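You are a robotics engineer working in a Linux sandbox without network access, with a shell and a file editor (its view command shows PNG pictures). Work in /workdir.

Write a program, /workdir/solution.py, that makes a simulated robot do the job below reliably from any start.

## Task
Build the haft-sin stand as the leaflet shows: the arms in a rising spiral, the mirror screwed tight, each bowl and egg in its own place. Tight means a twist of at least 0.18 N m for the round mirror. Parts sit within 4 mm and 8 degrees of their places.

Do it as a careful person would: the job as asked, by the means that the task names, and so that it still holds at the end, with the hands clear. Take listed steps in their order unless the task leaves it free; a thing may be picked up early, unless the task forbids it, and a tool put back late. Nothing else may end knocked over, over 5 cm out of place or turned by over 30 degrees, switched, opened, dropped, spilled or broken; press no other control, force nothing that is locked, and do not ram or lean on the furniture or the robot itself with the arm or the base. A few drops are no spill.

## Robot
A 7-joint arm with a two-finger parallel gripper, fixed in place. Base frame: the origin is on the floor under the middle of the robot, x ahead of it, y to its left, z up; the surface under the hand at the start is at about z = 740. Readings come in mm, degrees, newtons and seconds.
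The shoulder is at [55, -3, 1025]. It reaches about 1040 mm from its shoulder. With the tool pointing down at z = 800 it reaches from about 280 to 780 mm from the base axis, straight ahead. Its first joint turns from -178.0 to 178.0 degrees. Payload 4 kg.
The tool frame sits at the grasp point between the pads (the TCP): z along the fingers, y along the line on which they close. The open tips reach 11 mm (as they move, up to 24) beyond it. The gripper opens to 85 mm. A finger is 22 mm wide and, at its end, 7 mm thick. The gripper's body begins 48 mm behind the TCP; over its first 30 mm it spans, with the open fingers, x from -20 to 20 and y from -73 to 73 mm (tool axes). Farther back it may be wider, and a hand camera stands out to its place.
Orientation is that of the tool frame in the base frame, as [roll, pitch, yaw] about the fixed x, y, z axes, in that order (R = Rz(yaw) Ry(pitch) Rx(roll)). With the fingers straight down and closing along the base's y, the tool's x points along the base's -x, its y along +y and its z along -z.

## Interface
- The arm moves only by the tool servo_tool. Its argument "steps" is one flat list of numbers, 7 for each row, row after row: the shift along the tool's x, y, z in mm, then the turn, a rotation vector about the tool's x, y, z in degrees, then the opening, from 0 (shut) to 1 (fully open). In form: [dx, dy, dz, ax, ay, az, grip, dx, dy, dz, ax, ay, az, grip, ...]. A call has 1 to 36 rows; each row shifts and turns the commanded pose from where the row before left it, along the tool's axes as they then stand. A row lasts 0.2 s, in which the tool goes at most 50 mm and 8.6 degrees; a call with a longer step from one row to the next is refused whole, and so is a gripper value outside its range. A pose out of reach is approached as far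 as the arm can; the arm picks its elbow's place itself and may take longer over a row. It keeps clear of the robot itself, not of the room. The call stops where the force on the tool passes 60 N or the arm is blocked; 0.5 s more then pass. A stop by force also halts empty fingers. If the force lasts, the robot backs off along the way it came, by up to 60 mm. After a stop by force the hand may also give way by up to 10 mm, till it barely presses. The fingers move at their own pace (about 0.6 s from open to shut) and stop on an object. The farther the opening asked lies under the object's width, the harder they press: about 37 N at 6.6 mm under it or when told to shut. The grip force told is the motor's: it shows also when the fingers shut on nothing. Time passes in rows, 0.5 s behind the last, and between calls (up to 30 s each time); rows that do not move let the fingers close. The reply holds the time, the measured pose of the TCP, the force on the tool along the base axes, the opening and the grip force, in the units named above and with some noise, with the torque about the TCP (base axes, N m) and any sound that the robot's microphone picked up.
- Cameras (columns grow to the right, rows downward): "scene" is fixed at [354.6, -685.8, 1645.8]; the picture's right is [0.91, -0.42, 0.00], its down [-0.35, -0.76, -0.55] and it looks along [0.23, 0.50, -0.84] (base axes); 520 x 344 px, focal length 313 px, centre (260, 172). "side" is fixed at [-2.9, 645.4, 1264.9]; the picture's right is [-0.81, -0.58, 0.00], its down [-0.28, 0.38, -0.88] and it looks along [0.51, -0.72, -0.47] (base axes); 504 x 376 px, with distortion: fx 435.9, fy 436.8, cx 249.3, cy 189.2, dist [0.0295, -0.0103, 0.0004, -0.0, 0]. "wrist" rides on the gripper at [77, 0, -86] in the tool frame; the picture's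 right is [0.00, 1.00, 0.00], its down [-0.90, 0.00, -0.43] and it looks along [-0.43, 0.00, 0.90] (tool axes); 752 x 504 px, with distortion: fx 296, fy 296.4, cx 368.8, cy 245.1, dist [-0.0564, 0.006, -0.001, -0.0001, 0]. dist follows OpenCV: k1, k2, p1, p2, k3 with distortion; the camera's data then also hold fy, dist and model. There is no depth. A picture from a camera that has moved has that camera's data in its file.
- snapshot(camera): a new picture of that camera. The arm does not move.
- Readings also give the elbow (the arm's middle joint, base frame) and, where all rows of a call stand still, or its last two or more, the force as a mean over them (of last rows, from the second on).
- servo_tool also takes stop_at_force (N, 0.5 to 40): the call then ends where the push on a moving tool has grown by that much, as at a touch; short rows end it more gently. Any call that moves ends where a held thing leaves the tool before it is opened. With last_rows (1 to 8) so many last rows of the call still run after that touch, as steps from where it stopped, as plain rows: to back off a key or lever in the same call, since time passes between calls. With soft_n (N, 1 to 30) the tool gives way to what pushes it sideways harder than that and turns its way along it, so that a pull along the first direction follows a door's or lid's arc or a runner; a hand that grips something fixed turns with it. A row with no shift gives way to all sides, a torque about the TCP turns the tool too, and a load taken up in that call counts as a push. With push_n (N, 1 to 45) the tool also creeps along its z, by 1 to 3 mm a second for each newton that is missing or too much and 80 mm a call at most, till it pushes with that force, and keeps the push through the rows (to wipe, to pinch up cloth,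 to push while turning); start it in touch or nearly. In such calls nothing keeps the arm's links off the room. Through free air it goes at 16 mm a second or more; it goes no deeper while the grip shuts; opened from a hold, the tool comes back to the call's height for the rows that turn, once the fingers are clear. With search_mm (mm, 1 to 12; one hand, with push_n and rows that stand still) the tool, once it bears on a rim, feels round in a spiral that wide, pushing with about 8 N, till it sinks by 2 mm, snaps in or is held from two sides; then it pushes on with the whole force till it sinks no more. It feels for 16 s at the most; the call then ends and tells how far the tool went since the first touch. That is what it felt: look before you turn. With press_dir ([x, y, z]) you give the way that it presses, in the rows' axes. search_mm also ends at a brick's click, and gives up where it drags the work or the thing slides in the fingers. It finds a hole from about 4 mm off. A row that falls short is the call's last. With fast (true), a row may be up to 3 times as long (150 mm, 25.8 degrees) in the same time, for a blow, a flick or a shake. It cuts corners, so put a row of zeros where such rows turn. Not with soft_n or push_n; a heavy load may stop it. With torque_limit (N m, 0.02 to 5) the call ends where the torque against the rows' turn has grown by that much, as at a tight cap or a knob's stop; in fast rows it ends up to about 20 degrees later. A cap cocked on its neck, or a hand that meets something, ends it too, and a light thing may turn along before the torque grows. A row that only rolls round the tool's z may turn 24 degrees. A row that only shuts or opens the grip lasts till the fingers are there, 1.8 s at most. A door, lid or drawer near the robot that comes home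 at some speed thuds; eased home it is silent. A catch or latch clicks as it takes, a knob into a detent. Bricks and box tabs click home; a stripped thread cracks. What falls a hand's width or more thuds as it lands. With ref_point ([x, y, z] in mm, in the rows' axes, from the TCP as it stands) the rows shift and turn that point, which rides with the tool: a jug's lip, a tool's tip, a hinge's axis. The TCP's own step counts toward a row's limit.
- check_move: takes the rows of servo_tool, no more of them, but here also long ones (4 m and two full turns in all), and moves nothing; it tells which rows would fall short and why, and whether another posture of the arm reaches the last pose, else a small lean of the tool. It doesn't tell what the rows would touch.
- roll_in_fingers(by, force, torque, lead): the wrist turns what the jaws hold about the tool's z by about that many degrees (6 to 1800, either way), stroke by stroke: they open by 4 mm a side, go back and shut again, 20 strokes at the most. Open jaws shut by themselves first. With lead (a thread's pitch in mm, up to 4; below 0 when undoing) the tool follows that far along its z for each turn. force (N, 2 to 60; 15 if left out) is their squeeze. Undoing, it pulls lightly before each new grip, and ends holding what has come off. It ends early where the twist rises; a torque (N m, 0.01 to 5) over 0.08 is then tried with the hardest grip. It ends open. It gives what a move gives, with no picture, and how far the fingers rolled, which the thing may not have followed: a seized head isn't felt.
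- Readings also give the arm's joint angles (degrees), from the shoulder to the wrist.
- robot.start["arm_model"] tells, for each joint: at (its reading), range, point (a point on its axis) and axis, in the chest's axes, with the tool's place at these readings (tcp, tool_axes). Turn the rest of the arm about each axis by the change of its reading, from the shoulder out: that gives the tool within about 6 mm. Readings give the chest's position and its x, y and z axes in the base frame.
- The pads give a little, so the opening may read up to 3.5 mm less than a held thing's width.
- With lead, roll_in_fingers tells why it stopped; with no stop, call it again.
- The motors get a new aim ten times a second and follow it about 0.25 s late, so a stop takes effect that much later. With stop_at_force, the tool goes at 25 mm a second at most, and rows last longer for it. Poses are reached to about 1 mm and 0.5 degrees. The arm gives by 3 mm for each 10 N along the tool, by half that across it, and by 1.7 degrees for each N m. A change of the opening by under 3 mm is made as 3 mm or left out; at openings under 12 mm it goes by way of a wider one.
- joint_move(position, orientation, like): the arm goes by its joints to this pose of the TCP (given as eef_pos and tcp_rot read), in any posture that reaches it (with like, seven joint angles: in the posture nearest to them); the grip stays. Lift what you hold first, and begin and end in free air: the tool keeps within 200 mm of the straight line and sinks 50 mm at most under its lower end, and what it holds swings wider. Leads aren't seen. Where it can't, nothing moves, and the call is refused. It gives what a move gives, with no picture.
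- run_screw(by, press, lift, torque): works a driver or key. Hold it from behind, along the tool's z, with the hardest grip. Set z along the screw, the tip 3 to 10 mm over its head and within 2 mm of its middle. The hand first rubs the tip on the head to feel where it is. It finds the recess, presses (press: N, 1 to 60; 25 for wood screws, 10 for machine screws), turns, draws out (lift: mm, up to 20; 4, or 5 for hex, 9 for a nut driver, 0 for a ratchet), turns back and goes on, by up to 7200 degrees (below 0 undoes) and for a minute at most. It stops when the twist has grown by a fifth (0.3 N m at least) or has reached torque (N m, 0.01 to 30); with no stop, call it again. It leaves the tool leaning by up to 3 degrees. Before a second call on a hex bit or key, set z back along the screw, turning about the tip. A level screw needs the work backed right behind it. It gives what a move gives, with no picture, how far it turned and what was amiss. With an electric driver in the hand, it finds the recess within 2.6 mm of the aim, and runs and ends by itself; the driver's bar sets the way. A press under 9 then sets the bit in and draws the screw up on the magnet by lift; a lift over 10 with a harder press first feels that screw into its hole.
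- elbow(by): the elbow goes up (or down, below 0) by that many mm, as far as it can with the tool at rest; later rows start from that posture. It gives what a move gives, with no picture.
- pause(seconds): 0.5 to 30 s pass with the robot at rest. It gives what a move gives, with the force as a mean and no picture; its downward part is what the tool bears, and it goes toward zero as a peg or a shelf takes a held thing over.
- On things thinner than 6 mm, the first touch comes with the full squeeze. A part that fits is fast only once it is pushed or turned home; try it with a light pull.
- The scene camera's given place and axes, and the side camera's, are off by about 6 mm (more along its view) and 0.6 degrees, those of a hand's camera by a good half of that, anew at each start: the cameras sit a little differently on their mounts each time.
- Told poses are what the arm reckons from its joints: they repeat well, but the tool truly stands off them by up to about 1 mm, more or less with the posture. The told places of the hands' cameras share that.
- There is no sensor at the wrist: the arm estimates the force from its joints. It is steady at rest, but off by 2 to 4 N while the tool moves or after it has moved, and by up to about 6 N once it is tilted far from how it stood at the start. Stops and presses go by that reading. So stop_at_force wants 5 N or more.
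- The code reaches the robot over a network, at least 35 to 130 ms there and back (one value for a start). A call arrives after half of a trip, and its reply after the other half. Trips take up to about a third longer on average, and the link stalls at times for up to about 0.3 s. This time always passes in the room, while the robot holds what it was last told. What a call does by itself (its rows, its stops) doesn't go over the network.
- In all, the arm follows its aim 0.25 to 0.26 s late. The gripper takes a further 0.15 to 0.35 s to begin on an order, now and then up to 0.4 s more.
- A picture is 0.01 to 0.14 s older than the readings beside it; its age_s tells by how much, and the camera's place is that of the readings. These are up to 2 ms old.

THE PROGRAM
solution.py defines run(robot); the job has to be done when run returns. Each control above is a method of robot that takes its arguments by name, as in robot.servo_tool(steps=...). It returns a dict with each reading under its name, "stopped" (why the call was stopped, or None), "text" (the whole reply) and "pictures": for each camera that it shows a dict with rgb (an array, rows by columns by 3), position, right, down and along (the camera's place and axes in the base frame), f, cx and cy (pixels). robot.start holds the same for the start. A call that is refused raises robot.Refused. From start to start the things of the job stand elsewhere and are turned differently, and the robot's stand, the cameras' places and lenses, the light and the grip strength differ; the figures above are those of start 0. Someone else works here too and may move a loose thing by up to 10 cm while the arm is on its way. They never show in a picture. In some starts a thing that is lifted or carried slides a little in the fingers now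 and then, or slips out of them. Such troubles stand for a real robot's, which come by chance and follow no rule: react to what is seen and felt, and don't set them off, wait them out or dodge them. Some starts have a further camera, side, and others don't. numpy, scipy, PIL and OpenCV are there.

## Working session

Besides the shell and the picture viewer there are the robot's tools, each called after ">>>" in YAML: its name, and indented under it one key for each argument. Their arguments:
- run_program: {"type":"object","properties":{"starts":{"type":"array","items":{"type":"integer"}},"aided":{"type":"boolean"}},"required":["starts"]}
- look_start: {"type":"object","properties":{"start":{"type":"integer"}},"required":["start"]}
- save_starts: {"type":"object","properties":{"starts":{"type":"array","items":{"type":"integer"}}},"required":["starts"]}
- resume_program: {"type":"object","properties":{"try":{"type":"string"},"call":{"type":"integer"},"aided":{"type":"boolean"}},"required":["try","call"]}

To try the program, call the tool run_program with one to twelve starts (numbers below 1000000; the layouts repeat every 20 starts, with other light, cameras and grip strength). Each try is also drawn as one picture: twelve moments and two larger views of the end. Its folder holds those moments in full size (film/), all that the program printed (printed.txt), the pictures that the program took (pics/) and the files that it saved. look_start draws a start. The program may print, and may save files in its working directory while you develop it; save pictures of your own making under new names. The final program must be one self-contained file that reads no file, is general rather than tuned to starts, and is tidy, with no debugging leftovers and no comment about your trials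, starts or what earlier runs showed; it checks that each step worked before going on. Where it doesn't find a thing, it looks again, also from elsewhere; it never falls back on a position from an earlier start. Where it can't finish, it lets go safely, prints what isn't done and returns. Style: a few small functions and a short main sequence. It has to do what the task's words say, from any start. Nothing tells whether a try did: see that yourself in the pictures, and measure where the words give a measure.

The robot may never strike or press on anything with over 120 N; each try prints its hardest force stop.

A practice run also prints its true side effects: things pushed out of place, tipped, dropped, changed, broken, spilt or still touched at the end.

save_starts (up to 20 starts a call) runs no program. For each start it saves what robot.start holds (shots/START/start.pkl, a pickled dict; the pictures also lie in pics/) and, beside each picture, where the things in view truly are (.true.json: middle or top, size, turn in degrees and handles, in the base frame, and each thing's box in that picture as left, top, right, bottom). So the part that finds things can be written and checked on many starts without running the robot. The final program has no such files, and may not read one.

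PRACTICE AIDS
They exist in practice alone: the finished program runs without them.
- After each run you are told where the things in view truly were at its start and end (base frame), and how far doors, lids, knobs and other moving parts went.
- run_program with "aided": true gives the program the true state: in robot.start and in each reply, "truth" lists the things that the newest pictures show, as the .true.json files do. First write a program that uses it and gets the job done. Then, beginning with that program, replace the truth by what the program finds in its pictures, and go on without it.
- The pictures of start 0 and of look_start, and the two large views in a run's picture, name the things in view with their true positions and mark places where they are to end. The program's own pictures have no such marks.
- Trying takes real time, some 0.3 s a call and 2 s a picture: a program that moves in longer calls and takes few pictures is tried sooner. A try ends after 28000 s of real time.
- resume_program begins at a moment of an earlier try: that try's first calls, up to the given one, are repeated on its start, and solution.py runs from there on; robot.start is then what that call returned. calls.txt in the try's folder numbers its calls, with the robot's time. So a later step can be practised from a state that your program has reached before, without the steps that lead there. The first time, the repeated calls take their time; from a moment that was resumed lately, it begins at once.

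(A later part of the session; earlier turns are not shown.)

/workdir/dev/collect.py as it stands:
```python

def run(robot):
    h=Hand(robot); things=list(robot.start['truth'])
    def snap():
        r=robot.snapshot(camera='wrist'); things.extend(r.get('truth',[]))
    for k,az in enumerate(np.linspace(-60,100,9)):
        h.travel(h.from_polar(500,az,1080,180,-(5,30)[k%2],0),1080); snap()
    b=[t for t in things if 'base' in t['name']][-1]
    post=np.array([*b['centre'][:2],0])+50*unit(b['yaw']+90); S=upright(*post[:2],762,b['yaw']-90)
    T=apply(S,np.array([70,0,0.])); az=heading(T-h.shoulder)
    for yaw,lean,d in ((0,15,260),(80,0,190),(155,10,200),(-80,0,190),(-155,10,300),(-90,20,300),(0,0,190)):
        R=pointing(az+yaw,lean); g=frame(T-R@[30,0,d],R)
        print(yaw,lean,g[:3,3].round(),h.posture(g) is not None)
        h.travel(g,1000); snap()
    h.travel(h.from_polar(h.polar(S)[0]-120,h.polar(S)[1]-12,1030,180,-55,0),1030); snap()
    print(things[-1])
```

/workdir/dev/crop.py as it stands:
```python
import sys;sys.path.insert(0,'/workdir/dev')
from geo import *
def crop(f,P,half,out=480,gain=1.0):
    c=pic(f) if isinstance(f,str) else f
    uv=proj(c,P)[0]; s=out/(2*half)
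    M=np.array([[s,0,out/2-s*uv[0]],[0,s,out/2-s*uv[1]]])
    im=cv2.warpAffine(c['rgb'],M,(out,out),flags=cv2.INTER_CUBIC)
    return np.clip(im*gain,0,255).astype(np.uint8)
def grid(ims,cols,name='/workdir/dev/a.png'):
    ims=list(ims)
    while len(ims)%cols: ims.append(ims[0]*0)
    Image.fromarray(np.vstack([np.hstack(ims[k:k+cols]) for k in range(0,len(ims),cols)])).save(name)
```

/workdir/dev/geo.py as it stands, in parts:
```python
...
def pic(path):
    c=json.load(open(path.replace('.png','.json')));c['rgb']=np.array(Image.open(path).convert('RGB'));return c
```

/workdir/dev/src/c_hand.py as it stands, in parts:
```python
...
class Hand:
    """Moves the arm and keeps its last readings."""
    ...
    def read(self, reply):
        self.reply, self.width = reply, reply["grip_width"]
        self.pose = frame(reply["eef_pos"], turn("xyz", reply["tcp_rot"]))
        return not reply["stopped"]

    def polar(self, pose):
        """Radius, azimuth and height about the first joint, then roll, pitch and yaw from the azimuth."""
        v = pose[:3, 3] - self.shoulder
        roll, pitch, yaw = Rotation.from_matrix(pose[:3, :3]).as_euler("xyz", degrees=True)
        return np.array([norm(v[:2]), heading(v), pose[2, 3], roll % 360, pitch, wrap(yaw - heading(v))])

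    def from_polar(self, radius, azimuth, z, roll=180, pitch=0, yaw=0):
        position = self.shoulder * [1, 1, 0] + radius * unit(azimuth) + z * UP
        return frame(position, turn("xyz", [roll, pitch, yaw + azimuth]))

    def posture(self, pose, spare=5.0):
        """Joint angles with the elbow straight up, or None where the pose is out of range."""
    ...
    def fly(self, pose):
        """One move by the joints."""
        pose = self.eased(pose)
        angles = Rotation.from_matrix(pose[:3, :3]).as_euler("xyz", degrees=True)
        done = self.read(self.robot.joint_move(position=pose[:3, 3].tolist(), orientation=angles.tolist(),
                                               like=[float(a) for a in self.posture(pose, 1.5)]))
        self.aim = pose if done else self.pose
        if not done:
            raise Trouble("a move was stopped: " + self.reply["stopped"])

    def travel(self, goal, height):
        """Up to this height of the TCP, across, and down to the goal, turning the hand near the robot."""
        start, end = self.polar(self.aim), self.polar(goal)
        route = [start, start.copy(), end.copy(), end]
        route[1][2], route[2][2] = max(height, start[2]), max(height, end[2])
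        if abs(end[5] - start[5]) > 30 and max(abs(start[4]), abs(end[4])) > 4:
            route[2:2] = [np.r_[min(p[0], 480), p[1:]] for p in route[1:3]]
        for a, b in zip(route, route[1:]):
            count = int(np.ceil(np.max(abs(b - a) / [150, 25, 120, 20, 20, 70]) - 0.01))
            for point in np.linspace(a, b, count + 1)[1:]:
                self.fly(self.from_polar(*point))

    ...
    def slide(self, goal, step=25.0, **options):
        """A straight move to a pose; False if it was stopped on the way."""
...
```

View /workdir/runs/020_start21/film.png

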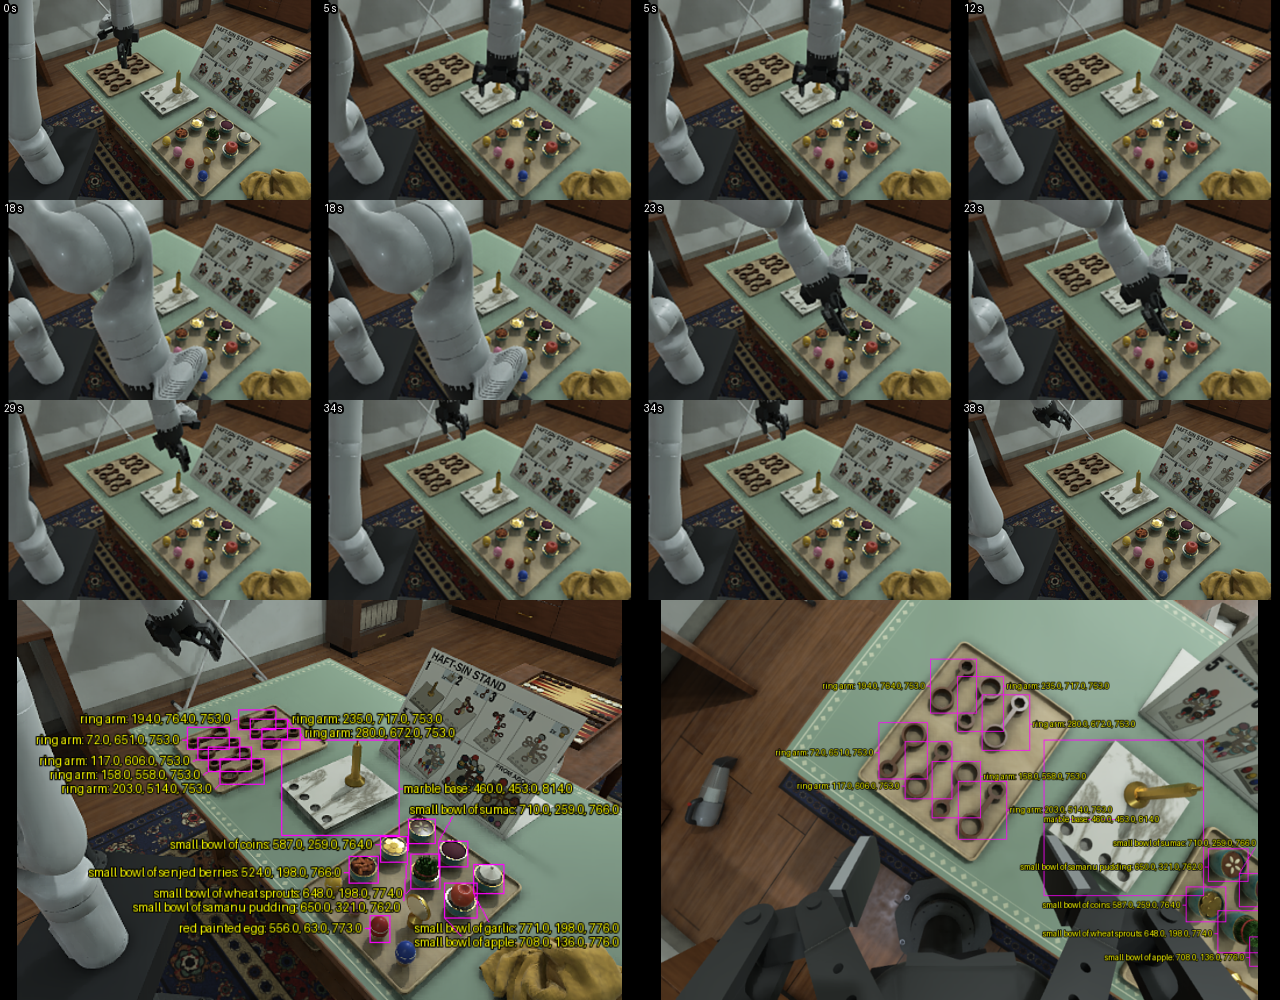

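```bash
cd /workdir; cat runs/020_start20/pics/000_wrist.json; echo; cat > dev/probe.py <<'E'

def run(robot):
    h=Hand(robot); print(h.polar(h.pose).round(1), robot.start['joint angles'])
    home=h.from_polar(500,80,1080,180,-30,0)
    for az,l in ((90,17.5),(89,17.5),(91,17.5),(90,30),(85,17.5),(95,17.5),(100,5),(110,5)):
        p=h.from_polar(500,az,1080,180,-l,0)
        try:
            h.fly(p); print(az,l,'ok',h.reply['joint angles']); h.fly(home)
        except robot.Refused as e:
            print(az,l,'refused',e,Rotation.from_matrix(p[:3,:3]).as_euler('xyz',degrees=True),np.round(h.posture(p),1))
E
cat dev/src/a_geometry.py dev/src/c_hand.py dev/probe.py > solution.py
```

```text
{"position": [464.8, 43.0, 1082.2], "right": [0.0001, 1.0, 0.0007], "down": [0.9027, -0.0003, 0.4305], "along": [0.4305, 0.0005, -0.9027], "f": 296.0, "cx": 368.8, "cy": 245.1, "fy": 296.4, "dist": [-0.0564, 0.006, -0.001, -0.0001, 0], "model": "radial", "age_s": 0.031}
```

>>> resume_program:
  try: "020_start21"
  call: 29

```text
start 21: the program ran to its end; ended at 48 s after 11 calls; force stops 0; side effects: none; picture: runs/021_start21/film.png
truly, at the start (base frame, mm): marble base middle [460.0, 453.0, 814.0], turned -49.0 degrees; ring arm middle [117.0, 606.0, 753.0], turned -137.0 degrees; ring arm middle [158.0, 558.0, 753.0], turned 43.0 degrees; ring arm middle [203.0, 514.0, 753.0], turned -137.0 degrees; ring arm middle [72.0, 651.0, 753.0], turned 43.0 degrees; ring arm middle [194.0, 764.0, 753.0], turned -137.0 degrees; ring arm middle [235.0, 717.0, 753.0], turned 43.0 degrees; ring arm middle [280.0, 672.0, 753.0], turned -137.0 degrees; small bowl of garlic middle [771.0, 198.0, 776.0], turned -45.0 degrees; small bowl of wheat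 sprouts middle [648.0, 198.0, 774.0], turned -45.0 degrees; small bowl of samanu pudding middle [650.0, 321.0, 762.0], turned -45.0 degrees; small bowl of senjed berries middle [524.0, 198.0, 766.0], turned -45.0 degrees; small bowl of apple middle [708.0, 136.0, 776.0], turned -45.0 degrees; small bowl of sumac middle [710.0, 259.0, 766.0], turned -45.0 degrees; small bowl of coins middle [587.0, 259.0, 764.0], turned -45.0 degrees; red painted egg middle [556.0, 63.0, 773.0], turned -45.0 degrees
truly, at the end (base frame, mm): marble base middle [460.0, 453.0, 814.0], turned -49.0 degrees; ring arm middle [117.0, 606.0, 753.0], turned -137.0 degrees; ring arm middle [158.0, 558.0, 753.0], turned 43.0 degrees; ring arm middle [203.0, 514.0, 753.0], turned -137.0 degrees; ring arm middle [72.0, 651.0, 753.0], turned 43.0 degrees; ring arm middle [194.0, 764.0, 753.0], turned -137.0 degrees; ring arm middle [235.0, 717.0, 753.0], turned 43.0 degrees; ring arm middle [280.0, 672.0, 753.0], turned -137.0 degrees; small bowl of garlic middle [771.0, 198.0, 776.0], turned -45.0 degrees; small bowl of wheat sprouts middle [648.0, 198.0, 774.0], turned -45.0 degrees; small bowl of samanu pudding middle [650.0, 321.0, 762.0], turned -45.0 degrees; small bowl of senjed berries middle [524.0, 198.0, 766.0], turned -45.0 degrees; small bowl of apple middle [708.0, 136.0, 776.0], turned -45.0 degrees; small bowl of sumac middle [710.0, 259.0, 766.0], turned -45.0 degrees; small bowl of coins middle [587.0, 259.0, 764.0], turned -45.0 degrees; red painted egg middle [556.0, 63.0, 773.0], turned -45.0 degrees
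[ 4.9960e+02  8.0100e+01  1.0799e+03  1.7980e+02 -3.0100e+01 -1.0000e-01] [76.5, 6.3, -4.0, 101.4, 1.2, 42.3, -1.1]
90 17.5 refused it found no way there; nothing moved [180.  -17.5  90. ] [90.  13.5  0.  87.3  0.  61.7  0. ]
89 17.5 ok [85.2, 13.6, -4.6, 87.2, 1.2, 61.7, -0.8]
91 17.5 refused it found no way there; nothing moved [180.  -17.5  91. ] [91.  13.5  0.  87.3  0.  61.7  0. ]
90 30 ok [88.8, 6.3, -1.2, 101.3, 0.2, 42.5, 0.0]
85 17.5 ok [84.8, 13.4, 0.0, 87.4, -0.1, 61.6, 0.1]
95 17.5 refused it found no way there; nothing moved [180.  -17.5  95. ] [95.  13.5  0.  87.3 -0.  61.7  0. ]
100 5 refused it found no way there; nothing moved [180.  -5. 100.] [100.   22.3   0.   72.4   0.   80.3   0. ]
110 5 refused it found no way there; nothing moved [180.  -5. 110.] [110.   22.3   0.   72.4   0.   80.3   0. ]
```

```bash
cd /workdir; cat > dev/probe.py <<'E'

def run(robot):
    h=Hand(robot)
    home=h.from_polar(500,80,1080,180,-30,0)
    def rows(p):
        way=inv(h.pose)@p; return [*way[:3,3],*Rotation.from_matrix(way[:3,:3]).as_rotvec(degrees=True),1]
    for az,l in ((90,17.5),(100,5)):
        p=h.from_polar(500,az,1080,180,-l,0)
        print(robot.check_move(steps=[float(v) for v in rows(p)])['text'][:500])
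        try:
            h.read(robot.joint_move(position=p[:3,3].tolist(),orientation=Rotation.from_matrix(p[:3,:3]).as_euler('xyz',degrees=True).tolist())); print('no like',h.reply['joint angles']); h.fly(home)
        except robot.Refused as e: print('no like refused',e)
    p=h.from_polar(500,100,1080,180,-5,0); h.aim=h.pose
    print(h.slide(p),h.reply['text'][:700])
    for r,az,z,l in ((500,100,1000,5),(600,100,1000,0),(700,100,900,0),(700,95,850,0),(500,95,1000,0),(500,80,1080,5),(500,100,1080,5)):
        p=h.from_polar(r,az,z,180,-l,0)
        try:
            h.fly(p); print(r,az,z,l,'ok',h.reply['joint angles'],np.round(h.posture(p),1))
        except robot.Refused as e:
            print(r,az,z,l,'refused',np.round(h.posture(p),1))
E
cat dev/src/a_geometry.py dev/src/c_hand.py dev/probe.py > solution.py
```

```text
(no output)
```

>>> resume_program:
  try: "020_start21"
  call: 29

```text
start 21: the program ran to its end; ended at 59 s after 14 calls; force stops 0; side effects: none; picture: runs/022_start21/film.png
truly, at the start (base frame, mm): marble base middle [460.0, 453.0, 814.0], turned -49.0 degrees; ring arm middle [117.0, 606.0, 753.0], turned -137.0 degrees; ring arm middle [158.0, 558.0, 753.0], turned 43.0 degrees; ring arm middle [203.0, 514.0, 753.0], turned -137.0 degrees; ring arm middle [72.0, 651.0, 753.0], turned 43.0 degrees; ring arm middle [194.0, 764.0, 753.0], turned -137.0 degrees; ring arm middle [235.0, 717.0, 753.0], turned 43.0 degrees; ring arm middle [280.0, 672.0, 753.0], turned -137.0 degrees; small bowl of garlic middle [771.0, 198.0, 776.0], turned -45.0 degrees; small bowl of wheat sprouts middle [648.0, 198.0, 774.0], turned -45.0 degrees; small bowl of samanu pudding middle [650.0, 321.0, 762.0], turned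 -45.0 degrees; small bowl of senjed berries middle [524.0, 198.0, 766.0], turned -45.0 degrees; small bowl of apple middle [708.0, 136.0, 776.0], turned -45.0 degrees; small bowl of sumac middle [710.0, 259.0, 766.0], turned -45.0 degrees; small bowl of coins middle [587.0, 259.0, 764.0], turned -45.0 degrees; red painted egg middle [556.0, 63.0, 773.0], turned -45.0 degrees
truly, at the end (base frame, mm): marble base middle [460.0, 453.0, 814.0], turned -49.0 degrees; ring arm middle [117.0, 606.0, 753.0], turned -137.0 degrees; ring arm middle [158.0, 558.0, 753.0], turned 43.0 degrees; ring arm middle [203.0, 514.0, 753.0], turned -137.0 degrees; ring arm middle [72.0, 651.0, 753.0], turned 43.0 degrees; ring arm middle [194.0, 764.0, 753.0], turned -137.0 degrees; ring arm middle [235.0, 717.0, 753.0], turned 43.0 degrees; ring arm middle [280.0, 672.0, 753.0], turned -137.0 degrees; small bowl of garlic middle [771.0, 198.0, 776.0], turned -45.0 degrees; small bowl of wheat sprouts middle [648.0, 198.0, 774.0], turned -45.0 degrees; small bowl of samanu pudding middle [650.0, 321.0, 762.0], turned -45.0 degrees; small bowl of senjed berries middle [524.0, 198.0, 766.0], turned -45.0 degrees; small bowl of apple middle [708.0, 136.0, 776.0], turned -45.0 degrees; small bowl of sumac middle [710.0, 259.0, 766.0], turned -45.0 degrees; small bowl of coins middle [587.0, 259.0, 764.0], turned -45.0 degrees; red painted egg middle [556.0, 63.0, 773.0], turned -45.0 degrees
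every row is in reach
no like [72.1, 15.1, -23.5, 86.7, 8.2, 61.9, -6.7]
every row is in reach
no like [80.0, 25.5, -32.9, 71.8, 14.6, 81.3, -11.3]
True time_s: 49.2
eef_pos: [-26.9, 491.7, 1079.8]
tcp_rot: [-179.9, -5.1, 100.0]
ft_force: [-0.2, 0.8, -0.3]
ft_torque: [-0.08, -0.17, 0.25]
grip_width: 85.3
grasp_force: 0.1
joint angles: [92.9, 22.7, -11.0, 72.3, 4.5, 80.2, -3.5]
elbow: [57.0, 161.9, 1413.1]
joints allow a turn about the tool's z of: [0.0, -220.0]
chest position: [0.1, -0.0, 1024.9]
chest axes: [[1.0, 0.0, 0.0], [0.0, 1.0, 0.0], [0.0, 0.0, 1.0]]
500 100 1000 5 refused [100.   24.5   0.   83.9   0.   66.6   0. ]
600 100 1000 0 ok [99.3, 42.9, -1.3, 51.4, 0.8, 85.6, -0.4] [100.   42.9   0.   51.4  -0.   85.7   0. ]
700 100 900 0 ok [99.7, 66.2, -0.8, 21.2, 0.6, 92.5, 0.0] [100.   66.6   0.   20.3   0.   93.2   0. ]
700 95 850 0 ok [94.8, 67.1, -0.5, 28.3, 0.5, 84.7, 0.1] [95.  66.9  0.  28.6  0.  84.5  0. ]
500 95 1000 0 ok [94.2, 28.1, -1.1, 77.9, 0.5, 74.1, -0.2] [95. 28.  0. 78.  0. 74.  0.]
500 80 1080 5 ok [81.5, 22.1, 3.0, 72.7, -1.6, 80.1, 1.5] [80.  22.3  0.  72.4 -0.  80.3  0. ]
500 100 1080 5 refused [100.   22.3   0.   72.4   0.   80.3   0. ]
```

```bash
cd /workdir; python - <<'E'
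p='dev/src/c_hand.py'; s=open(p).read()
s=s.replace('''        done = self.read(self.robot.joint_move(position=pose[:3, 3].tolist(), orientation=angles.tolist(),
                                               like=[float(a) for a in self.posture(pose, 1.5)]))
        self.aim = pose if done else self.pose
''','''        try:
            done = self.read(self.robot.joint_move(position=pose[:3, 3].tolist(), orientation=angles.tolist(),
                                                   like=[float(a) for a in self.posture(pose, 1.5)]))
            self.aim = pose if done else self.pose
        except self.robot.Refused:
            done = self.slide(pose)
''').replace('''        route = [start, start.copy(), end.copy(), end]
''','''        start[5] = np.clip(start[5], -168, 168)
        route = [start, start.copy(), end.copy(), end]
''')
open(p,'w').write(s)
E
cat dev/src/a_geometry.py dev/src/c_hand.py dev/collect.py > solution.py
```

```text
(no output)
```

>>> run_program:
  starts: [40,41,42,44,45,48,51,54]
  aided: true

```text
start 40: the program crashed; ended at 125 s after 76 calls; force stops 0; side effects: none; picture: runs/023_start40/film.png
truly, at the start (base frame, mm): marble base middle [578.0, -100.0, 814.0], turned -88.0 degrees; ring arm middle [412.0, 252.0, 753.0], turned 180.0 degrees; ring arm middle [410.0, 189.0, 753.0], turned 0.0 degrees; ring arm middle [412.0, 126.0, 753.0], turned 180.0 degrees; ring arm middle [410.0, 315.0, 753.0], turned 0.0 degrees; ring arm middle [577.0, 315.0, 753.0], turned 180.0 degrees; ring arm middle [574.0, 252.0, 753.0], turned 0.0 degrees; ring arm middle [576.0, 189.0, 753.0], turned 180.0 degrees; small bowl of garlic middle [582.0, -464.0, 776.0], turned -85.0 degrees; small bowl of wheat sprouts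 middle [487.0, -386.0, 774.0], turned -85.0 degrees; small bowl of samanu pudding middle [566.0, -291.0, 762.0], turned -85.0 degrees; small bowl of senjed berries middle [391.0, -308.0, 766.0], turned -85.0 degrees; small bowl of apple middle [495.0, -472.0, 776.0], turned -85.0 degrees; small bowl of sumac middle [574.0, -378.0, 766.0], turned -85.0 degrees; small bowl of coins middle [479.0, -300.0, 764.0], turned -85.0 degrees; red painted egg middle [330.0, -432.0, 773.0], turned -85.0 degrees
truly, at the end (base frame, mm): marble base middle [578.0, -100.0, 814.0], turned -88.0 degrees; ring arm middle [412.0, 252.0, 753.0], turned 180.0 degrees; ring arm middle [410.0, 189.0, 753.0], turned 0.0 degrees; ring arm middle [412.0, 126.0, 753.0], turned 180.0 degrees; ring arm middle [410.0, 315.0, 753.0], turned 0.0 degrees; ring arm middle [577.0, 315.0, 753.0], turned 180.0 degrees; ring arm middle [574.0, 252.0, 753.0], turned 0.0 degrees; ring arm middle [576.0, 189.0, 753.0], turned 180.0 degrees; small bowl of garlic middle [582.0, -464.0, 776.0], turned -85.0 degrees; small bowl of wheat sprouts middle [487.0, -386.0, 774.0], turned -85.0 degrees; small bowl of samanu pudding middle [566.0, -291.0, 762.0], turned -85.0 degrees; small bowl of senjed berries middle [391.0, -308.0, 766.0], turned -85.0 degrees; small bowl of apple middle [495.0, -472.0, 776.0], turned -85.0 degrees; small bowl of sumac middle [574.0, -378.0, 766.0], turned -85.0 degrees; small bowl of coins middle [479.0, -300.0, 764.0], turned -85.0 degrees; red painted egg middle [330.0, -432.0, 773.0], turned -85.0 degrees
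0 15 [ 464.  -82. 1005.] True
80 0 [ 547. -129.  952.] True
155 10 [ 610. -139.  954.] True
-80 0 [559. -71. 952.] True
-155 10 [ 637.  -82. 1052.] False
-90 20 [ 584.   28. 1034.] True
0 0 [529. -95. 952.] True
Traceback (most recent call last):
  File "solution.py", line 215, in run
    h.travel(h.from_polar(h.polar(S)[0]-120,h.polar(S)[1]-12,1030,180,-55,0),1030); snap()
    ~~~~~~~~^^^^^^^^^^^^^^^^^^^^^^^^^^^^^^^^^^^^^^^^^^^^^^^^^^^^^^^^^^^^^^^^^^^^^^
  File "solution.py", line 179, in travel
    self.fly(self.from_polar(*point))
    ~~~~~~~~^^^^^^^^^^^^^^^^^^^^^^^^^
  File "solution.py", line 157, in fly
    pose = self.eased(pose)
  File "solution.py", line 153, in eased
    raise Trouble("a pose is out of reach")
<run_path>.Trouble: a pose is out of reach

start 41: the program crashed; ended at 134 s after 84 calls; force stops 0; side effects: none; picture: runs/023_start41/film.png
truly, at the start (base frame, mm): marble base middle [460.0, 453.0, 814.0], turned -49.0 degrees; ring arm middle [117.0, 606.0, 753.0], turned -137.0 degrees; ring arm middle [158.0, 558.0, 753.0], turned 43.0 degrees; ring arm middle [203.0, 514.0, 753.0], turned -137.0 degrees; ring arm middle [72.0, 651.0, 753.0], turned 43.0 degrees; ring arm middle [194.0, 764.0, 753.0], turned -137.0 degrees; ring arm middle [235.0, 717.0, 753.0], turned 43.0 degrees; ring arm middle [280.0, 672.0, 753.0], turned -137.0 degrees; small bowl of garlic middle [771.0, 198.0, 776.0], turned -45.0 degrees; small bowl of wheat sprouts middle [648.0, 198.0, 774.0], turned -45.0 degrees; small bowl of samanu pudding middle [650.0, 321.0, 762.0], turned -45.0 degrees; small bowl of senjed berries middle [524.0, 198.0, 766.0], turned -45.0 degrees; small bowl of apple middle [708.0, 136.0, 776.0], turned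 -45.0 degrees; small bowl of sumac middle [710.0, 259.0, 766.0], turned -45.0 degrees; small bowl of coins middle [587.0, 259.0, 764.0], turned -45.0 degrees; red painted egg middle [556.0, 63.0, 773.0], turned -45.0 degrees
truly, at the end (base frame, mm): marble base middle [460.0, 453.0, 814.0], turned -49.0 degrees; ring arm middle [117.0, 606.0, 753.0], turned -137.0 degrees; ring arm middle [158.0, 558.0, 753.0], turned 43.0 degrees; ring arm middle [203.0, 514.0, 753.0], turned -137.0 degrees; ring arm middle [72.0, 651.0, 753.0], turned 43.0 degrees; ring arm middle [194.0, 764.0, 753.0], turned -137.0 degrees; ring arm middle [235.0, 717.0, 753.0], turned 43.0 degrees; ring arm middle [280.0, 672.0, 753.0], turned -137.0 degrees; small bowl of garlic middle [771.0, 198.0, 776.0], turned -45.0 degrees; small bowl of wheat sprouts middle [648.0, 198.0, 774.0], turned -45.0 degrees; small bowl of samanu pudding middle [650.0, 321.0, 762.0], turned -45.0 degrees; small bowl of senjed berries middle [524.0, 198.0, 766.0], turned -45.0 degrees; small bowl of apple middle [708.0, 136.0, 776.0], turned -45.0 degrees; small bowl of sumac middle [710.0, 259.0, 766.0], turned -45.0 degrees; small bowl of coins middle [587.0, 259.0, 764.0], turned -45.0 degrees; red painted egg middle [556.0, 63.0, 773.0], turned -45.0 degrees
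0 15 [ 382.  367. 1005.] True
80 0 [464. 417. 952.] True
155 10 [504. 466. 954.] False
-80 0 [419. 455. 952.] True
-155 10 [ 468.  518. 1052.] False
-90 20 [ 346.  526. 1034.] True
0 0 [425. 417. 952.] True
Traceback (most recent call last):
  File "solution.py", line 215, in run
    h.travel(h.from_polar(h.polar(S)[0]-120,h.polar(S)[1]-12,1030,180,-55,0),1030); snap()
    ~~~~~~~~^^^^^^^^^^^^^^^^^^^^^^^^^^^^^^^^^^^^^^^^^^^^^^^^^^^^^^^^^^^^^^^^^^^^^^
  File "solution.py", line 179, in travel
    self.fly(self.from_polar(*point))
    ~~~~~~~~^^^^^^^^^^^^^^^^^^^^^^^^^
  File "solution.py", line 157, in fly
    pose = self.eased(pose)
  File "solution.py", line 153, in eased
    raise Trouble("a pose is out of reach")
<run_path>.Trouble: a pose is out of reach

start 42: the program crashed; ended at 129 s after 77 calls; force stops 0; side effects: none; picture: runs/023_start42/film.png
truly, at the start (base frame, mm): marble base middle [381.0, 480.0, 814.0], turned -69.0 degrees; ring arm middle [29.0, 612.0, 753.0], turned -136.0 degrees; ring arm middle [71.0, 565.0, 753.0], turned 44.0 degrees; ring arm middle [116.0, 521.0, 753.0], turned -136.0 degrees; ring arm middle [-17.0, 657.0, 753.0], turned 44.0 degrees; ring arm middle [104.0, 771.0, 753.0], turned -136.0 degrees; ring arm middle [146.0, 724.0, 753.0], turned 44.0 degrees; ring arm middle [191.0, 680.0, 753.0], turned -136.0 degrees; small bowl of garlic middle [663.0, 214.0, 776.0], turned -44.0 degrees; small bowl of wheat sprouts middle [540.0, 211.0, 774.0], turned -44.0 degrees; small bowl of samanu pudding middle [540.0, 335.0, 762.0], turned -44.0 degrees; small bowl of senjed berries middle [417.0, 209.0, 766.0], turned -44.0 degrees; small bowl of apple middle [602.0, 151.0, 776.0], turned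 -44.0 degrees; small bowl of sumac middle [602.0, 274.0, 766.0], turned -44.0 degrees; small bowl of coins middle [478.0, 272.0, 764.0], turned -44.0 degrees; red painted egg middle [451.0, 75.0, 773.0], turned -44.0 degrees
truly, at the end (base frame, mm): marble base middle [381.0, 480.0, 814.0], turned -69.0 degrees; ring arm middle [29.0, 612.0, 753.0], turned -136.0 degrees; ring arm middle [71.0, 565.0, 753.0], turned 44.0 degrees; ring arm middle [116.0, 521.0, 753.0], turned -136.0 degrees; ring arm middle [-17.0, 657.0, 753.0], turned 44.0 degrees; ring arm middle [104.0, 771.0, 753.0], turned -136.0 degrees; ring arm middle [146.0, 724.0, 753.0], turned 44.0 degrees; ring arm middle [191.0, 680.0, 753.0], turned -136.0 degrees; small bowl of garlic middle [663.0, 214.0, 776.0], turned -44.0 degrees; small bowl of wheat sprouts middle [540.0, 211.0, 774.0], turned -44.0 degrees; small bowl of samanu pudding middle [540.0, 335.0, 762.0], turned -44.0 degrees; small bowl of senjed berries middle [417.0, 209.0, 766.0], turned -44.0 degrees; small bowl of apple middle [602.0, 151.0, 776.0], turned -44.0 degrees; small bowl of sumac middle [602.0, 274.0, 766.0], turned -44.0 degrees; small bowl of coins middle [478.0, 272.0, 764.0], turned -44.0 degrees; red painted egg middle [451.0, 75.0, 773.0], turned -44.0 degrees
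0 15 [ 310.  392. 1005.] True
80 0 [384. 453. 952.] True
155 10 [417. 507. 954.] True
-80 0 [335. 484. 952.] True
-155 10 [ 373.  554. 1052.] False
-90 20 [ 252.  543. 1034.] True
0 0 [346. 448. 952.] True
Traceback (most recent call last):
  File "solution.py", line 215, in run
    h.travel(h.from_polar(h.polar(S)[0]-120,h.polar(S)[1]-12,1030,180,-55,0),1030); snap()
    ~~~~~~~~^^^^^^^^^^^^^^^^^^^^^^^^^^^^^^^^^^^^^^^^^^^^^^^^^^^^^^^^^^^^^^^^^^^^^^
  File "solution.py", line 179, in travel
    self.fly(self.from_polar(*point))
    ~~~~~~~~^^^^^^^^^^^^^^^^^^^^^^^^^
  File "solution.py", line 157, in fly
    pose = self.eased(pose)
  File "solution.py", line 153, in eased
    raise Trouble("a pose is out of reach")
<run_path>.Trouble: a pose is out of reach

start 44: the program crashed; ended at 122 s after 77 calls; force stops 0; side effects: none; picture: runs/023_start44/film.png
truly, at the start (base frame, mm): marble base middle [558.0, -91.0, 814.0], turned -100.0 degrees; ring arm middle [390.0, 284.0, 753.0], turned -179.0 degrees; ring arm middle [389.0, 220.0, 753.0], turned 1.0 degrees; ring arm middle [392.0, 157.0, 753.0], turned -179.0 degrees; ring arm middle [386.0, 347.0, 753.0], turned 1.0 degrees; ring arm middle [552.0, 350.0, 753.0], turned -179.0 degrees; ring arm middle [551.0, 287.0, 753.0], turned 1.0 degrees; ring arm middle [555.0, 224.0, 753.0], turned -179.0 degrees; small bowl of garlic middle [579.0, -508.0, 776.0], turned -92.0 degrees; small bowl of wheat sprouts middle [494.0, -418.0, 774.0], turned -92.0 degrees; small bowl of samanu pudding middle [585.0, -335.0, 762.0], turned -92.0 degrees; small bowl of senjed berries middle [409.0, -329.0, 766.0], turned -92.0 degrees; small bowl of apple middle [491.0, -505.0, 776.0], turned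 -92.0 degrees; small bowl of sumac middle [582.0, -421.0, 766.0], turned -92.0 degrees; small bowl of coins middle [497.0, -332.0, 764.0], turned -92.0 degrees; red painted egg middle [333.0, -444.0, 773.0], turned -92.0 degrees
truly, at the end (base frame, mm): marble base middle [558.0, -91.0, 814.0], turned -100.0 degrees; ring arm middle [390.0, 284.0, 753.0], turned -179.0 degrees; ring arm middle [389.0, 220.0, 753.0], turned 1.0 degrees; ring arm middle [392.0, 157.0, 753.0], turned -179.0 degrees; ring arm middle [386.0, 347.0, 753.0], turned 1.0 degrees; ring arm middle [552.0, 350.0, 753.0], turned -179.0 degrees; ring arm middle [551.0, 287.0, 753.0], turned 1.0 degrees; ring arm middle [555.0, 224.0, 753.0], turned -179.0 degrees; small bowl of garlic middle [579.0, -508.0, 776.0], turned -92.0 degrees; small bowl of wheat sprouts middle [494.0, -418.0, 774.0], turned -92.0 degrees; small bowl of samanu pudding middle [585.0, -335.0, 762.0], turned -92.0 degrees; small bowl of senjed berries middle [409.0, -329.0, 766.0], turned -92.0 degrees; small bowl of apple middle [491.0, -505.0, 776.0], turned -92.0 degrees; small bowl of sumac middle [582.0, -421.0, 766.0], turned -92.0 degrees; small bowl of coins middle [497.0, -332.0, 764.0], turned -92.0 degrees; red painted egg middle [333.0, -444.0, 773.0], turned -92.0 degrees
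0 15 [ 444.  -70. 1005.] True
80 0 [ 528. -116.  952.] True
155 10 [ 591. -125.  954.] True
-80 0 [538. -58. 952.] True
-155 10 [ 617.  -67. 1052.] True
-90 20 [ 562.   41. 1034.] True
0 0 [509. -82. 952.] True
Traceback (most recent call last):
  File "solution.py", line 215, in run
    h.travel(h.from_polar(h.polar(S)[0]-120,h.polar(S)[1]-12,1030,180,-55,0),1030); snap()
    ~~~~~~~~^^^^^^^^^^^^^^^^^^^^^^^^^^^^^^^^^^^^^^^^^^^^^^^^^^^^^^^^^^^^^^^^^^^^^^
  File "solution.py", line 179, in travel
    self.fly(self.from_polar(*point))
    ~~~~~~~~^^^^^^^^^^^^^^^^^^^^^^^^^
  File "solution.py", line 157, in fly
    pose = self.eased(pose)
  File "solution.py", line 153, in eased
    raise Trouble("a pose is out of reach")
<run_path>.Trouble: a pose is out of reach

start 45: the program crashed; ended at 144 s after 79 calls; force stops 0; side effects: none; picture: runs/023_start45/film.png
truly, at the start (base frame, mm): marble base middle [435.0, 533.0, 814.0], turned -51.0 degrees; ring arm middle [54.0, 645.0, 753.0], turned -139.0 degrees; ring arm middle [93.0, 596.0, 753.0], turned 41.0 degrees; ring arm middle [136.0, 549.0, 753.0], turned -139.0 degrees; ring arm middle [10.0, 692.0, 753.0], turned 41.0 degrees; ring arm middle [137.0, 800.0, 753.0], turned -139.0 degrees; ring arm middle [176.0, 751.0, 753.0], turned 41.0 degrees; ring arm middle [219.0, 704.0, 753.0], turned -139.0 degrees; small bowl of garlic middle [712.0, 246.0, 776.0], turned -49.0 degrees; small bowl of wheat sprouts middle [588.0, 254.0, 774.0], turned -49.0 degrees; small bowl of samanu pudding middle [598.0, 377.0, 762.0], turned -49.0 degrees; small bowl of senjed berries middle [465.0, 262.0, 766.0], turned -49.0 degrees; small bowl of apple middle [645.0, 189.0, 776.0], turned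 -49.0 degrees; small bowl of sumac middle [655.0, 312.0, 766.0], turned -49.0 degrees; small bowl of coins middle [532.0, 320.0, 764.0], turned -49.0 degrees; red painted egg middle [488.0, 126.0, 773.0], turned -49.0 degrees
truly, at the end (base frame, mm): marble base middle [435.0, 533.0, 814.0], turned -51.0 degrees; ring arm middle [54.0, 645.0, 753.0], turned -139.0 degrees; ring arm middle [93.0, 596.0, 753.0], turned 41.0 degrees; ring arm middle [136.0, 549.0, 753.0], turned -139.0 degrees; ring arm middle [10.0, 692.0, 753.0], turned 41.0 degrees; ring arm middle [137.0, 800.0, 753.0], turned -139.0 degrees; ring arm middle [176.0, 751.0, 753.0], turned 41.0 degrees; ring arm middle [219.0, 704.0, 753.0], turned -139.0 degrees; small bowl of garlic middle [712.0, 246.0, 776.0], turned -49.0 degrees; small bowl of wheat sprouts middle [588.0, 254.0, 774.0], turned -49.0 degrees; small bowl of samanu pudding middle [598.0, 377.0, 762.0], turned -49.0 degrees; small bowl of senjed berries middle [465.0, 262.0, 766.0], turned -49.0 degrees; small bowl of apple middle [645.0, 189.0, 776.0], turned -49.0 degrees; small bowl of sumac middle [655.0, 312.0, 766.0], turned -49.0 degrees; small bowl of coins middle [532.0, 320.0, 764.0], turned -49.0 degrees; red painted egg middle [488.0, 126.0, 773.0], turned -49.0 degrees
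0 15 [ 365.  441. 1005.] True
80 0 [441. 499. 952.] True
155 10 [475. 553. 954.] False
-80 0 [392. 533. 952.] True
-155 10 [ 433.  601. 1052.] False
-90 20 [ 312.  595. 1034.] False
0 0 [402. 496. 952.] True
Traceback (most recent call last):
  File "solution.py", line 215, in run
    h.travel(h.from_polar(h.polar(S)[0]-120,h.polar(S)[1]-12,1030,180,-55,0),1030); snap()
    ~~~~~~~~^^^^^^^^^^^^^^^^^^^^^^^^^^^^^^^^^^^^^^^^^^^^^^^^^^^^^^^^^^^^^^^^^^^^^^
  File "solution.py", line 179, in travel
    self.fly(self.from_polar(*point))
    ~~~~~~~~^^^^^^^^^^^^^^^^^^^^^^^^^
  File "solution.py", line 157, in fly
    pose = self.eased(pose)
  File "solution.py", line 153, in eased
    raise Trouble("a pose is out of reach")
<run_path>.Trouble: a pose is out of reach

start 48: the program crashed; ended at 139 s after 84 calls; force stops 0; side effects: none; picture: runs/023_start48/film.png
truly, at the start (base frame, mm): marble base middle [425.0, 512.0, 814.0], turned -47.0 degrees; ring arm middle [65.0, 679.0, 753.0], turned -145.0 degrees; ring arm middle [99.0, 626.0, 753.0], turned 35.0 degrees; ring arm middle [137.0, 575.0, 753.0], turned -145.0 degrees; ring arm middle [27.0, 730.0, 753.0], turned 35.0 degrees; ring arm middle [163.0, 825.0, 753.0], turned -145.0 degrees; ring arm middle [197.0, 771.0, 753.0], turned 35.0 degrees; ring arm middle [235.0, 721.0, 753.0], turned -145.0 degrees; small bowl of garlic middle [711.0, 248.0, 776.0], turned -41.0 degrees; small bowl of wheat sprouts middle [588.0, 239.0, 774.0], turned -41.0 degrees; small bowl of samanu pudding middle [581.0, 362.0, 762.0], turned -41.0 degrees; small bowl of senjed berries middle [465.0, 229.0, 766.0], turned -41.0 degrees; small bowl of apple middle [653.0, 182.0, 776.0], turned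 -41.0 degrees; small bowl of sumac middle [646.0, 305.0, 766.0], turned -41.0 degrees; small bowl of coins middle [523.0, 296.0, 764.0], turned -41.0 degrees; red painted egg middle [507.0, 97.0, 773.0], turned -41.0 degrees
truly, at the end (base frame, mm): marble base middle [425.0, 512.0, 814.0], turned -47.0 degrees; ring arm middle [65.0, 679.0, 753.0], turned -145.0 degrees; ring arm middle [99.0, 626.0, 753.0], turned 35.0 degrees; ring arm middle [137.0, 575.0, 753.0], turned -145.0 degrees; ring arm middle [27.0, 730.0, 753.0], turned 35.0 degrees; ring arm middle [163.0, 825.0, 753.0], turned -145.0 degrees; ring arm middle [197.0, 771.0, 753.0], turned 35.0 degrees; ring arm middle [235.0, 721.0, 753.0], turned -145.0 degrees; small bowl of garlic middle [711.0, 248.0, 776.0], turned -41.0 degrees; small bowl of wheat sprouts middle [588.0, 239.0, 774.0], turned -41.0 degrees; small bowl of samanu pudding middle [581.0, 362.0, 762.0], turned -41.0 degrees; small bowl of senjed berries middle [465.0, 229.0, 766.0], turned -41.0 degrees; small bowl of apple middle [653.0, 182.0, 776.0], turned -41.0 degrees; small bowl of sumac middle [646.0, 305.0, 766.0], turned -41.0 degrees; small bowl of coins middle [523.0, 296.0, 764.0], turned -41.0 degrees; red painted egg middle [507.0, 97.0, 773.0], turned -41.0 degrees
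0 15 [ 355.  420. 1005.] True
80 0 [432. 477. 952.] True
155 10 [466. 530. 954.] False
-80 0 [383. 511. 952.] True
-155 10 [ 425.  579. 1052.] False
-90 20 [ 303.  574. 1034.] True
0 0 [393. 474. 952.] True
Traceback (most recent call last):
  File "solution.py", line 215, in run
    h.travel(h.from_polar(h.polar(S)[0]-120,h.polar(S)[1]-12,1030,180,-55,0),1030); snap()
    ~~~~~~~~^^^^^^^^^^^^^^^^^^^^^^^^^^^^^^^^^^^^^^^^^^^^^^^^^^^^^^^^^^^^^^^^^^^^^^
  File "solution.py", line 179, in travel
    self.fly(self.from_polar(*point))
    ~~~~~~~~^^^^^^^^^^^^^^^^^^^^^^^^^
  File "solution.py", line 157, in fly
    pose = self.eased(pose)
  File "solution.py", line 153, in eased
    raise Trouble("a pose is out of reach")
<run_path>.Trouble: a pose is out of reach

start 51: the program crashed; ended at 128 s after 79 calls; force stops 0; side effects: none; picture: runs/023_start51/film.png
truly, at the start (base frame, mm): marble base middle [630.0, 98.0, 814.0], turned -71.0 degrees; ring arm middle [478.0, 467.0, 753.0], turned -172.0 degrees; ring arm middle [484.0, 404.0, 753.0], turned 8.0 degrees; ring arm middle [495.0, 342.0, 753.0], turned -172.0 degrees; ring arm middle [466.0, 529.0, 753.0], turned 8.0 degrees; ring arm middle [631.0, 553.0, 753.0], turned -172.0 degrees; ring arm middle [637.0, 490.0, 753.0], turned 8.0 degrees; ring arm middle [649.0, 428.0, 753.0], turned -172.0 degrees; small bowl of garlic middle [688.0, -288.0, 776.0], turned -88.0 degrees; small bowl of wheat sprouts middle [597.0, -204.0, 774.0], turned -88.0 degrees; small bowl of samanu pudding middle [683.0, -115.0, 762.0], turned -88.0 degrees; small bowl of senjed berries middle [507.0, -120.0, 766.0], turned -88.0 degrees; small bowl of apple middle [600.0, -290.0, 776.0], turned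 -88.0 degrees; small bowl of sumac middle [685.0, -202.0, 766.0], turned -88.0 degrees; small bowl of coins middle [595.0, -118.0, 764.0], turned -88.0 degrees; red painted egg middle [438.0, -240.0, 773.0], turned -88.0 degrees
truly, at the end (base frame, mm): marble base middle [630.0, 98.0, 814.0], turned -71.0 degrees; ring arm middle [478.0, 467.0, 753.0], turned -172.0 degrees; ring arm middle [484.0, 404.0, 753.0], turned 8.0 degrees; ring arm middle [495.0, 342.0, 753.0], turned -172.0 degrees; ring arm middle [466.0, 529.0, 753.0], turned 8.0 degrees; ring arm middle [631.0, 553.0, 753.0], turned -172.0 degrees; ring arm middle [637.0, 490.0, 753.0], turned 8.0 degrees; ring arm middle [649.0, 428.0, 753.0], turned -172.0 degrees; small bowl of garlic middle [688.0, -288.0, 776.0], turned -88.0 degrees; small bowl of wheat sprouts middle [597.0, -204.0, 774.0], turned -88.0 degrees; small bowl of samanu pudding middle [683.0, -115.0, 762.0], turned -88.0 degrees; small bowl of senjed berries middle [507.0, -120.0, 766.0], turned -88.0 degrees; small bowl of apple middle [600.0, -290.0, 776.0], turned -88.0 degrees; small bowl of sumac middle [685.0, -202.0, 766.0], turned -88.0 degrees; small bowl of coins middle [595.0, -118.0, 764.0], turned -88.0 degrees; red painted egg middle [438.0, -240.0, 773.0], turned -88.0 degrees
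0 15 [ 516.   76. 1005.] True
80 0 [611.  61. 952.] True
155 10 [673.  74. 954.] True
-80 0 [601. 120. 952.] True
-155 10 [ 678.  138. 1052.] False
-90 20 [ 590.  221. 1034.] True
0 0 [581.  87. 952.] True
Traceback (most recent call last):
  File "solution.py", line 215, in run
    h.travel(h.from_polar(h.polar(S)[0]-120,h.polar(S)[1]-12,1030,180,-55,0),1030); snap()
    ~~~~~~~~^^^^^^^^^^^^^^^^^^^^^^^^^^^^^^^^^^^^^^^^^^^^^^^^^^^^^^^^^^^^^^^^^^^^^^
  File "solution.py", line 179, in travel
    self.fly(self.from_polar(*point))
    ~~~~~~~~^^^^^^^^^^^^^^^^^^^^^^^^^
  File "solution.py", line 157, in fly
    pose = self.eased(pose)
  File "solution.py", line 153, in eased
    raise Trouble("a pose is out of reach")
<run_path>.Trouble: a pose is out of reach

start 54: the program crashed; ended at 132 s after 79 calls; force stops 0; side effects: none; picture: runs/023_start54/film.png
truly, at the start (base frame, mm): marble base middle [457.0, 439.0, 814.0], turned -57.0 degrees; ring arm middle [106.0, 576.0, 753.0], turned -141.0 degrees; ring arm middle [144.0, 526.0, 753.0], turned 39.0 degrees; ring arm middle [186.0, 478.0, 753.0], turned -141.0 degrees; ring arm middle [64.0, 623.0, 753.0], turned 39.0 degrees; ring arm middle [193.0, 729.0, 753.0], turned -141.0 degrees; ring arm middle [231.0, 678.0, 753.0], turned 39.0 degrees; ring arm middle [273.0, 631.0, 753.0], turned -141.0 degrees; small bowl of garlic middle [792.0, 161.0, 776.0], turned -42.0 degrees; small bowl of wheat sprouts middle [669.0, 153.0, 774.0], turned -42.0 degrees; small bowl of samanu pudding middle [664.0, 276.0, 762.0], turned -42.0 degrees; small bowl of senjed berries middle [546.0, 145.0, 766.0], turned -42.0 degrees; small bowl of apple middle [734.0, 95.0, 776.0], turned -42.0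 degrees; small bowl of sumac middle [728.0, 219.0, 766.0], turned -42.0 degrees; small bowl of coins middle [605.0, 211.0, 764.0], turned -42.0 degrees; red painted egg middle [586.0, 13.0, 773.0], turned -42.0 degrees
truly, at the end (base frame, mm): marble base middle [457.0, 439.0, 814.0], turned -57.0 degrees; ring arm middle [106.0, 576.0, 753.0], turned -141.0 degrees; ring arm middle [144.0, 526.0, 753.0], turned 39.0 degrees; ring arm middle [186.0, 478.0, 753.0], turned -141.0 degrees; ring arm middle [64.0, 623.0, 753.0], turned 39.0 degrees; ring arm middle [193.0, 729.0, 753.0], turned -141.0 degrees; ring arm middle [231.0, 678.0, 753.0], turned 39.0 degrees; ring arm middle [273.0, 631.0, 753.0], turned -141.0 degrees; small bowl of garlic middle [792.0, 161.0, 776.0], turned -42.0 degrees; small bowl of wheat sprouts middle [669.0, 153.0, 774.0], turned -42.0 degrees; small bowl of samanu pudding middle [664.0, 276.0, 762.0], turned -42.0 degrees; small bowl of senjed berries middle [546.0, 145.0, 766.0], turned -42.0 degrees; small bowl of apple middle [734.0, 95.0, 776.0], turned -42.0 degrees; small bowl of sumac middle [728.0, 219.0, 766.0], turned -42.0 degrees; small bowl of coins middle [605.0, 211.0, 764.0], turned -42.0 degrees; red painted egg middle [586.0, 13.0, 773.0], turned -42.0 degrees
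0 15 [ 376.  356. 1005.] True
80 0 [459. 405. 952.] True
155 10 [499. 454. 954.] True
-80 0 [415. 444. 952.] True
-155 10 [ 464.  506. 1052.] False
-90 20 [ 342.  515. 1034.] True
0 0 [420. 406. 952.] True
Traceback (most recent call last):
  File "solution.py", line 215, in run
    h.travel(h.from_polar(h.polar(S)[0]-120,h.polar(S)[1]-12,1030,180,-55,0),1030); snap()
    ~~~~~~~~^^^^^^^^^^^^^^^^^^^^^^^^^^^^^^^^^^^^^^^^^^^^^^^^^^^^^^^^^^^^^^^^^^^^^^
  File "solution.py", line 179, in travel
    self.fly(self.from_polar(*point))
    ~~~~~~~~^^^^^^^^^^^^^^^^^^^^^^^^^
  File "solution.py", line 157, in fly
    pose = self.eased(pose)
  File "solution.py", line 153, in eased
    raise Trouble("a pose is out of reach")
<run_path>.Trouble: a pose is out of reach
```

```bash
cd /workdir; python - <<'E'
import sys;sys.path.insert(0,'dev')
from crop import *
import glob
ims=[]
for s,ks in ((41,(5,6)),(44,(2,5)),(48,(7,11))):
    fs=sorted(glob.glob(f'runs/023_start{s}/pics/*wrist.png'))
    ims+=[pic(fs[k])['rgb'] for k in ks]
grid(ims,2)
E
```

```text
(no output)
```

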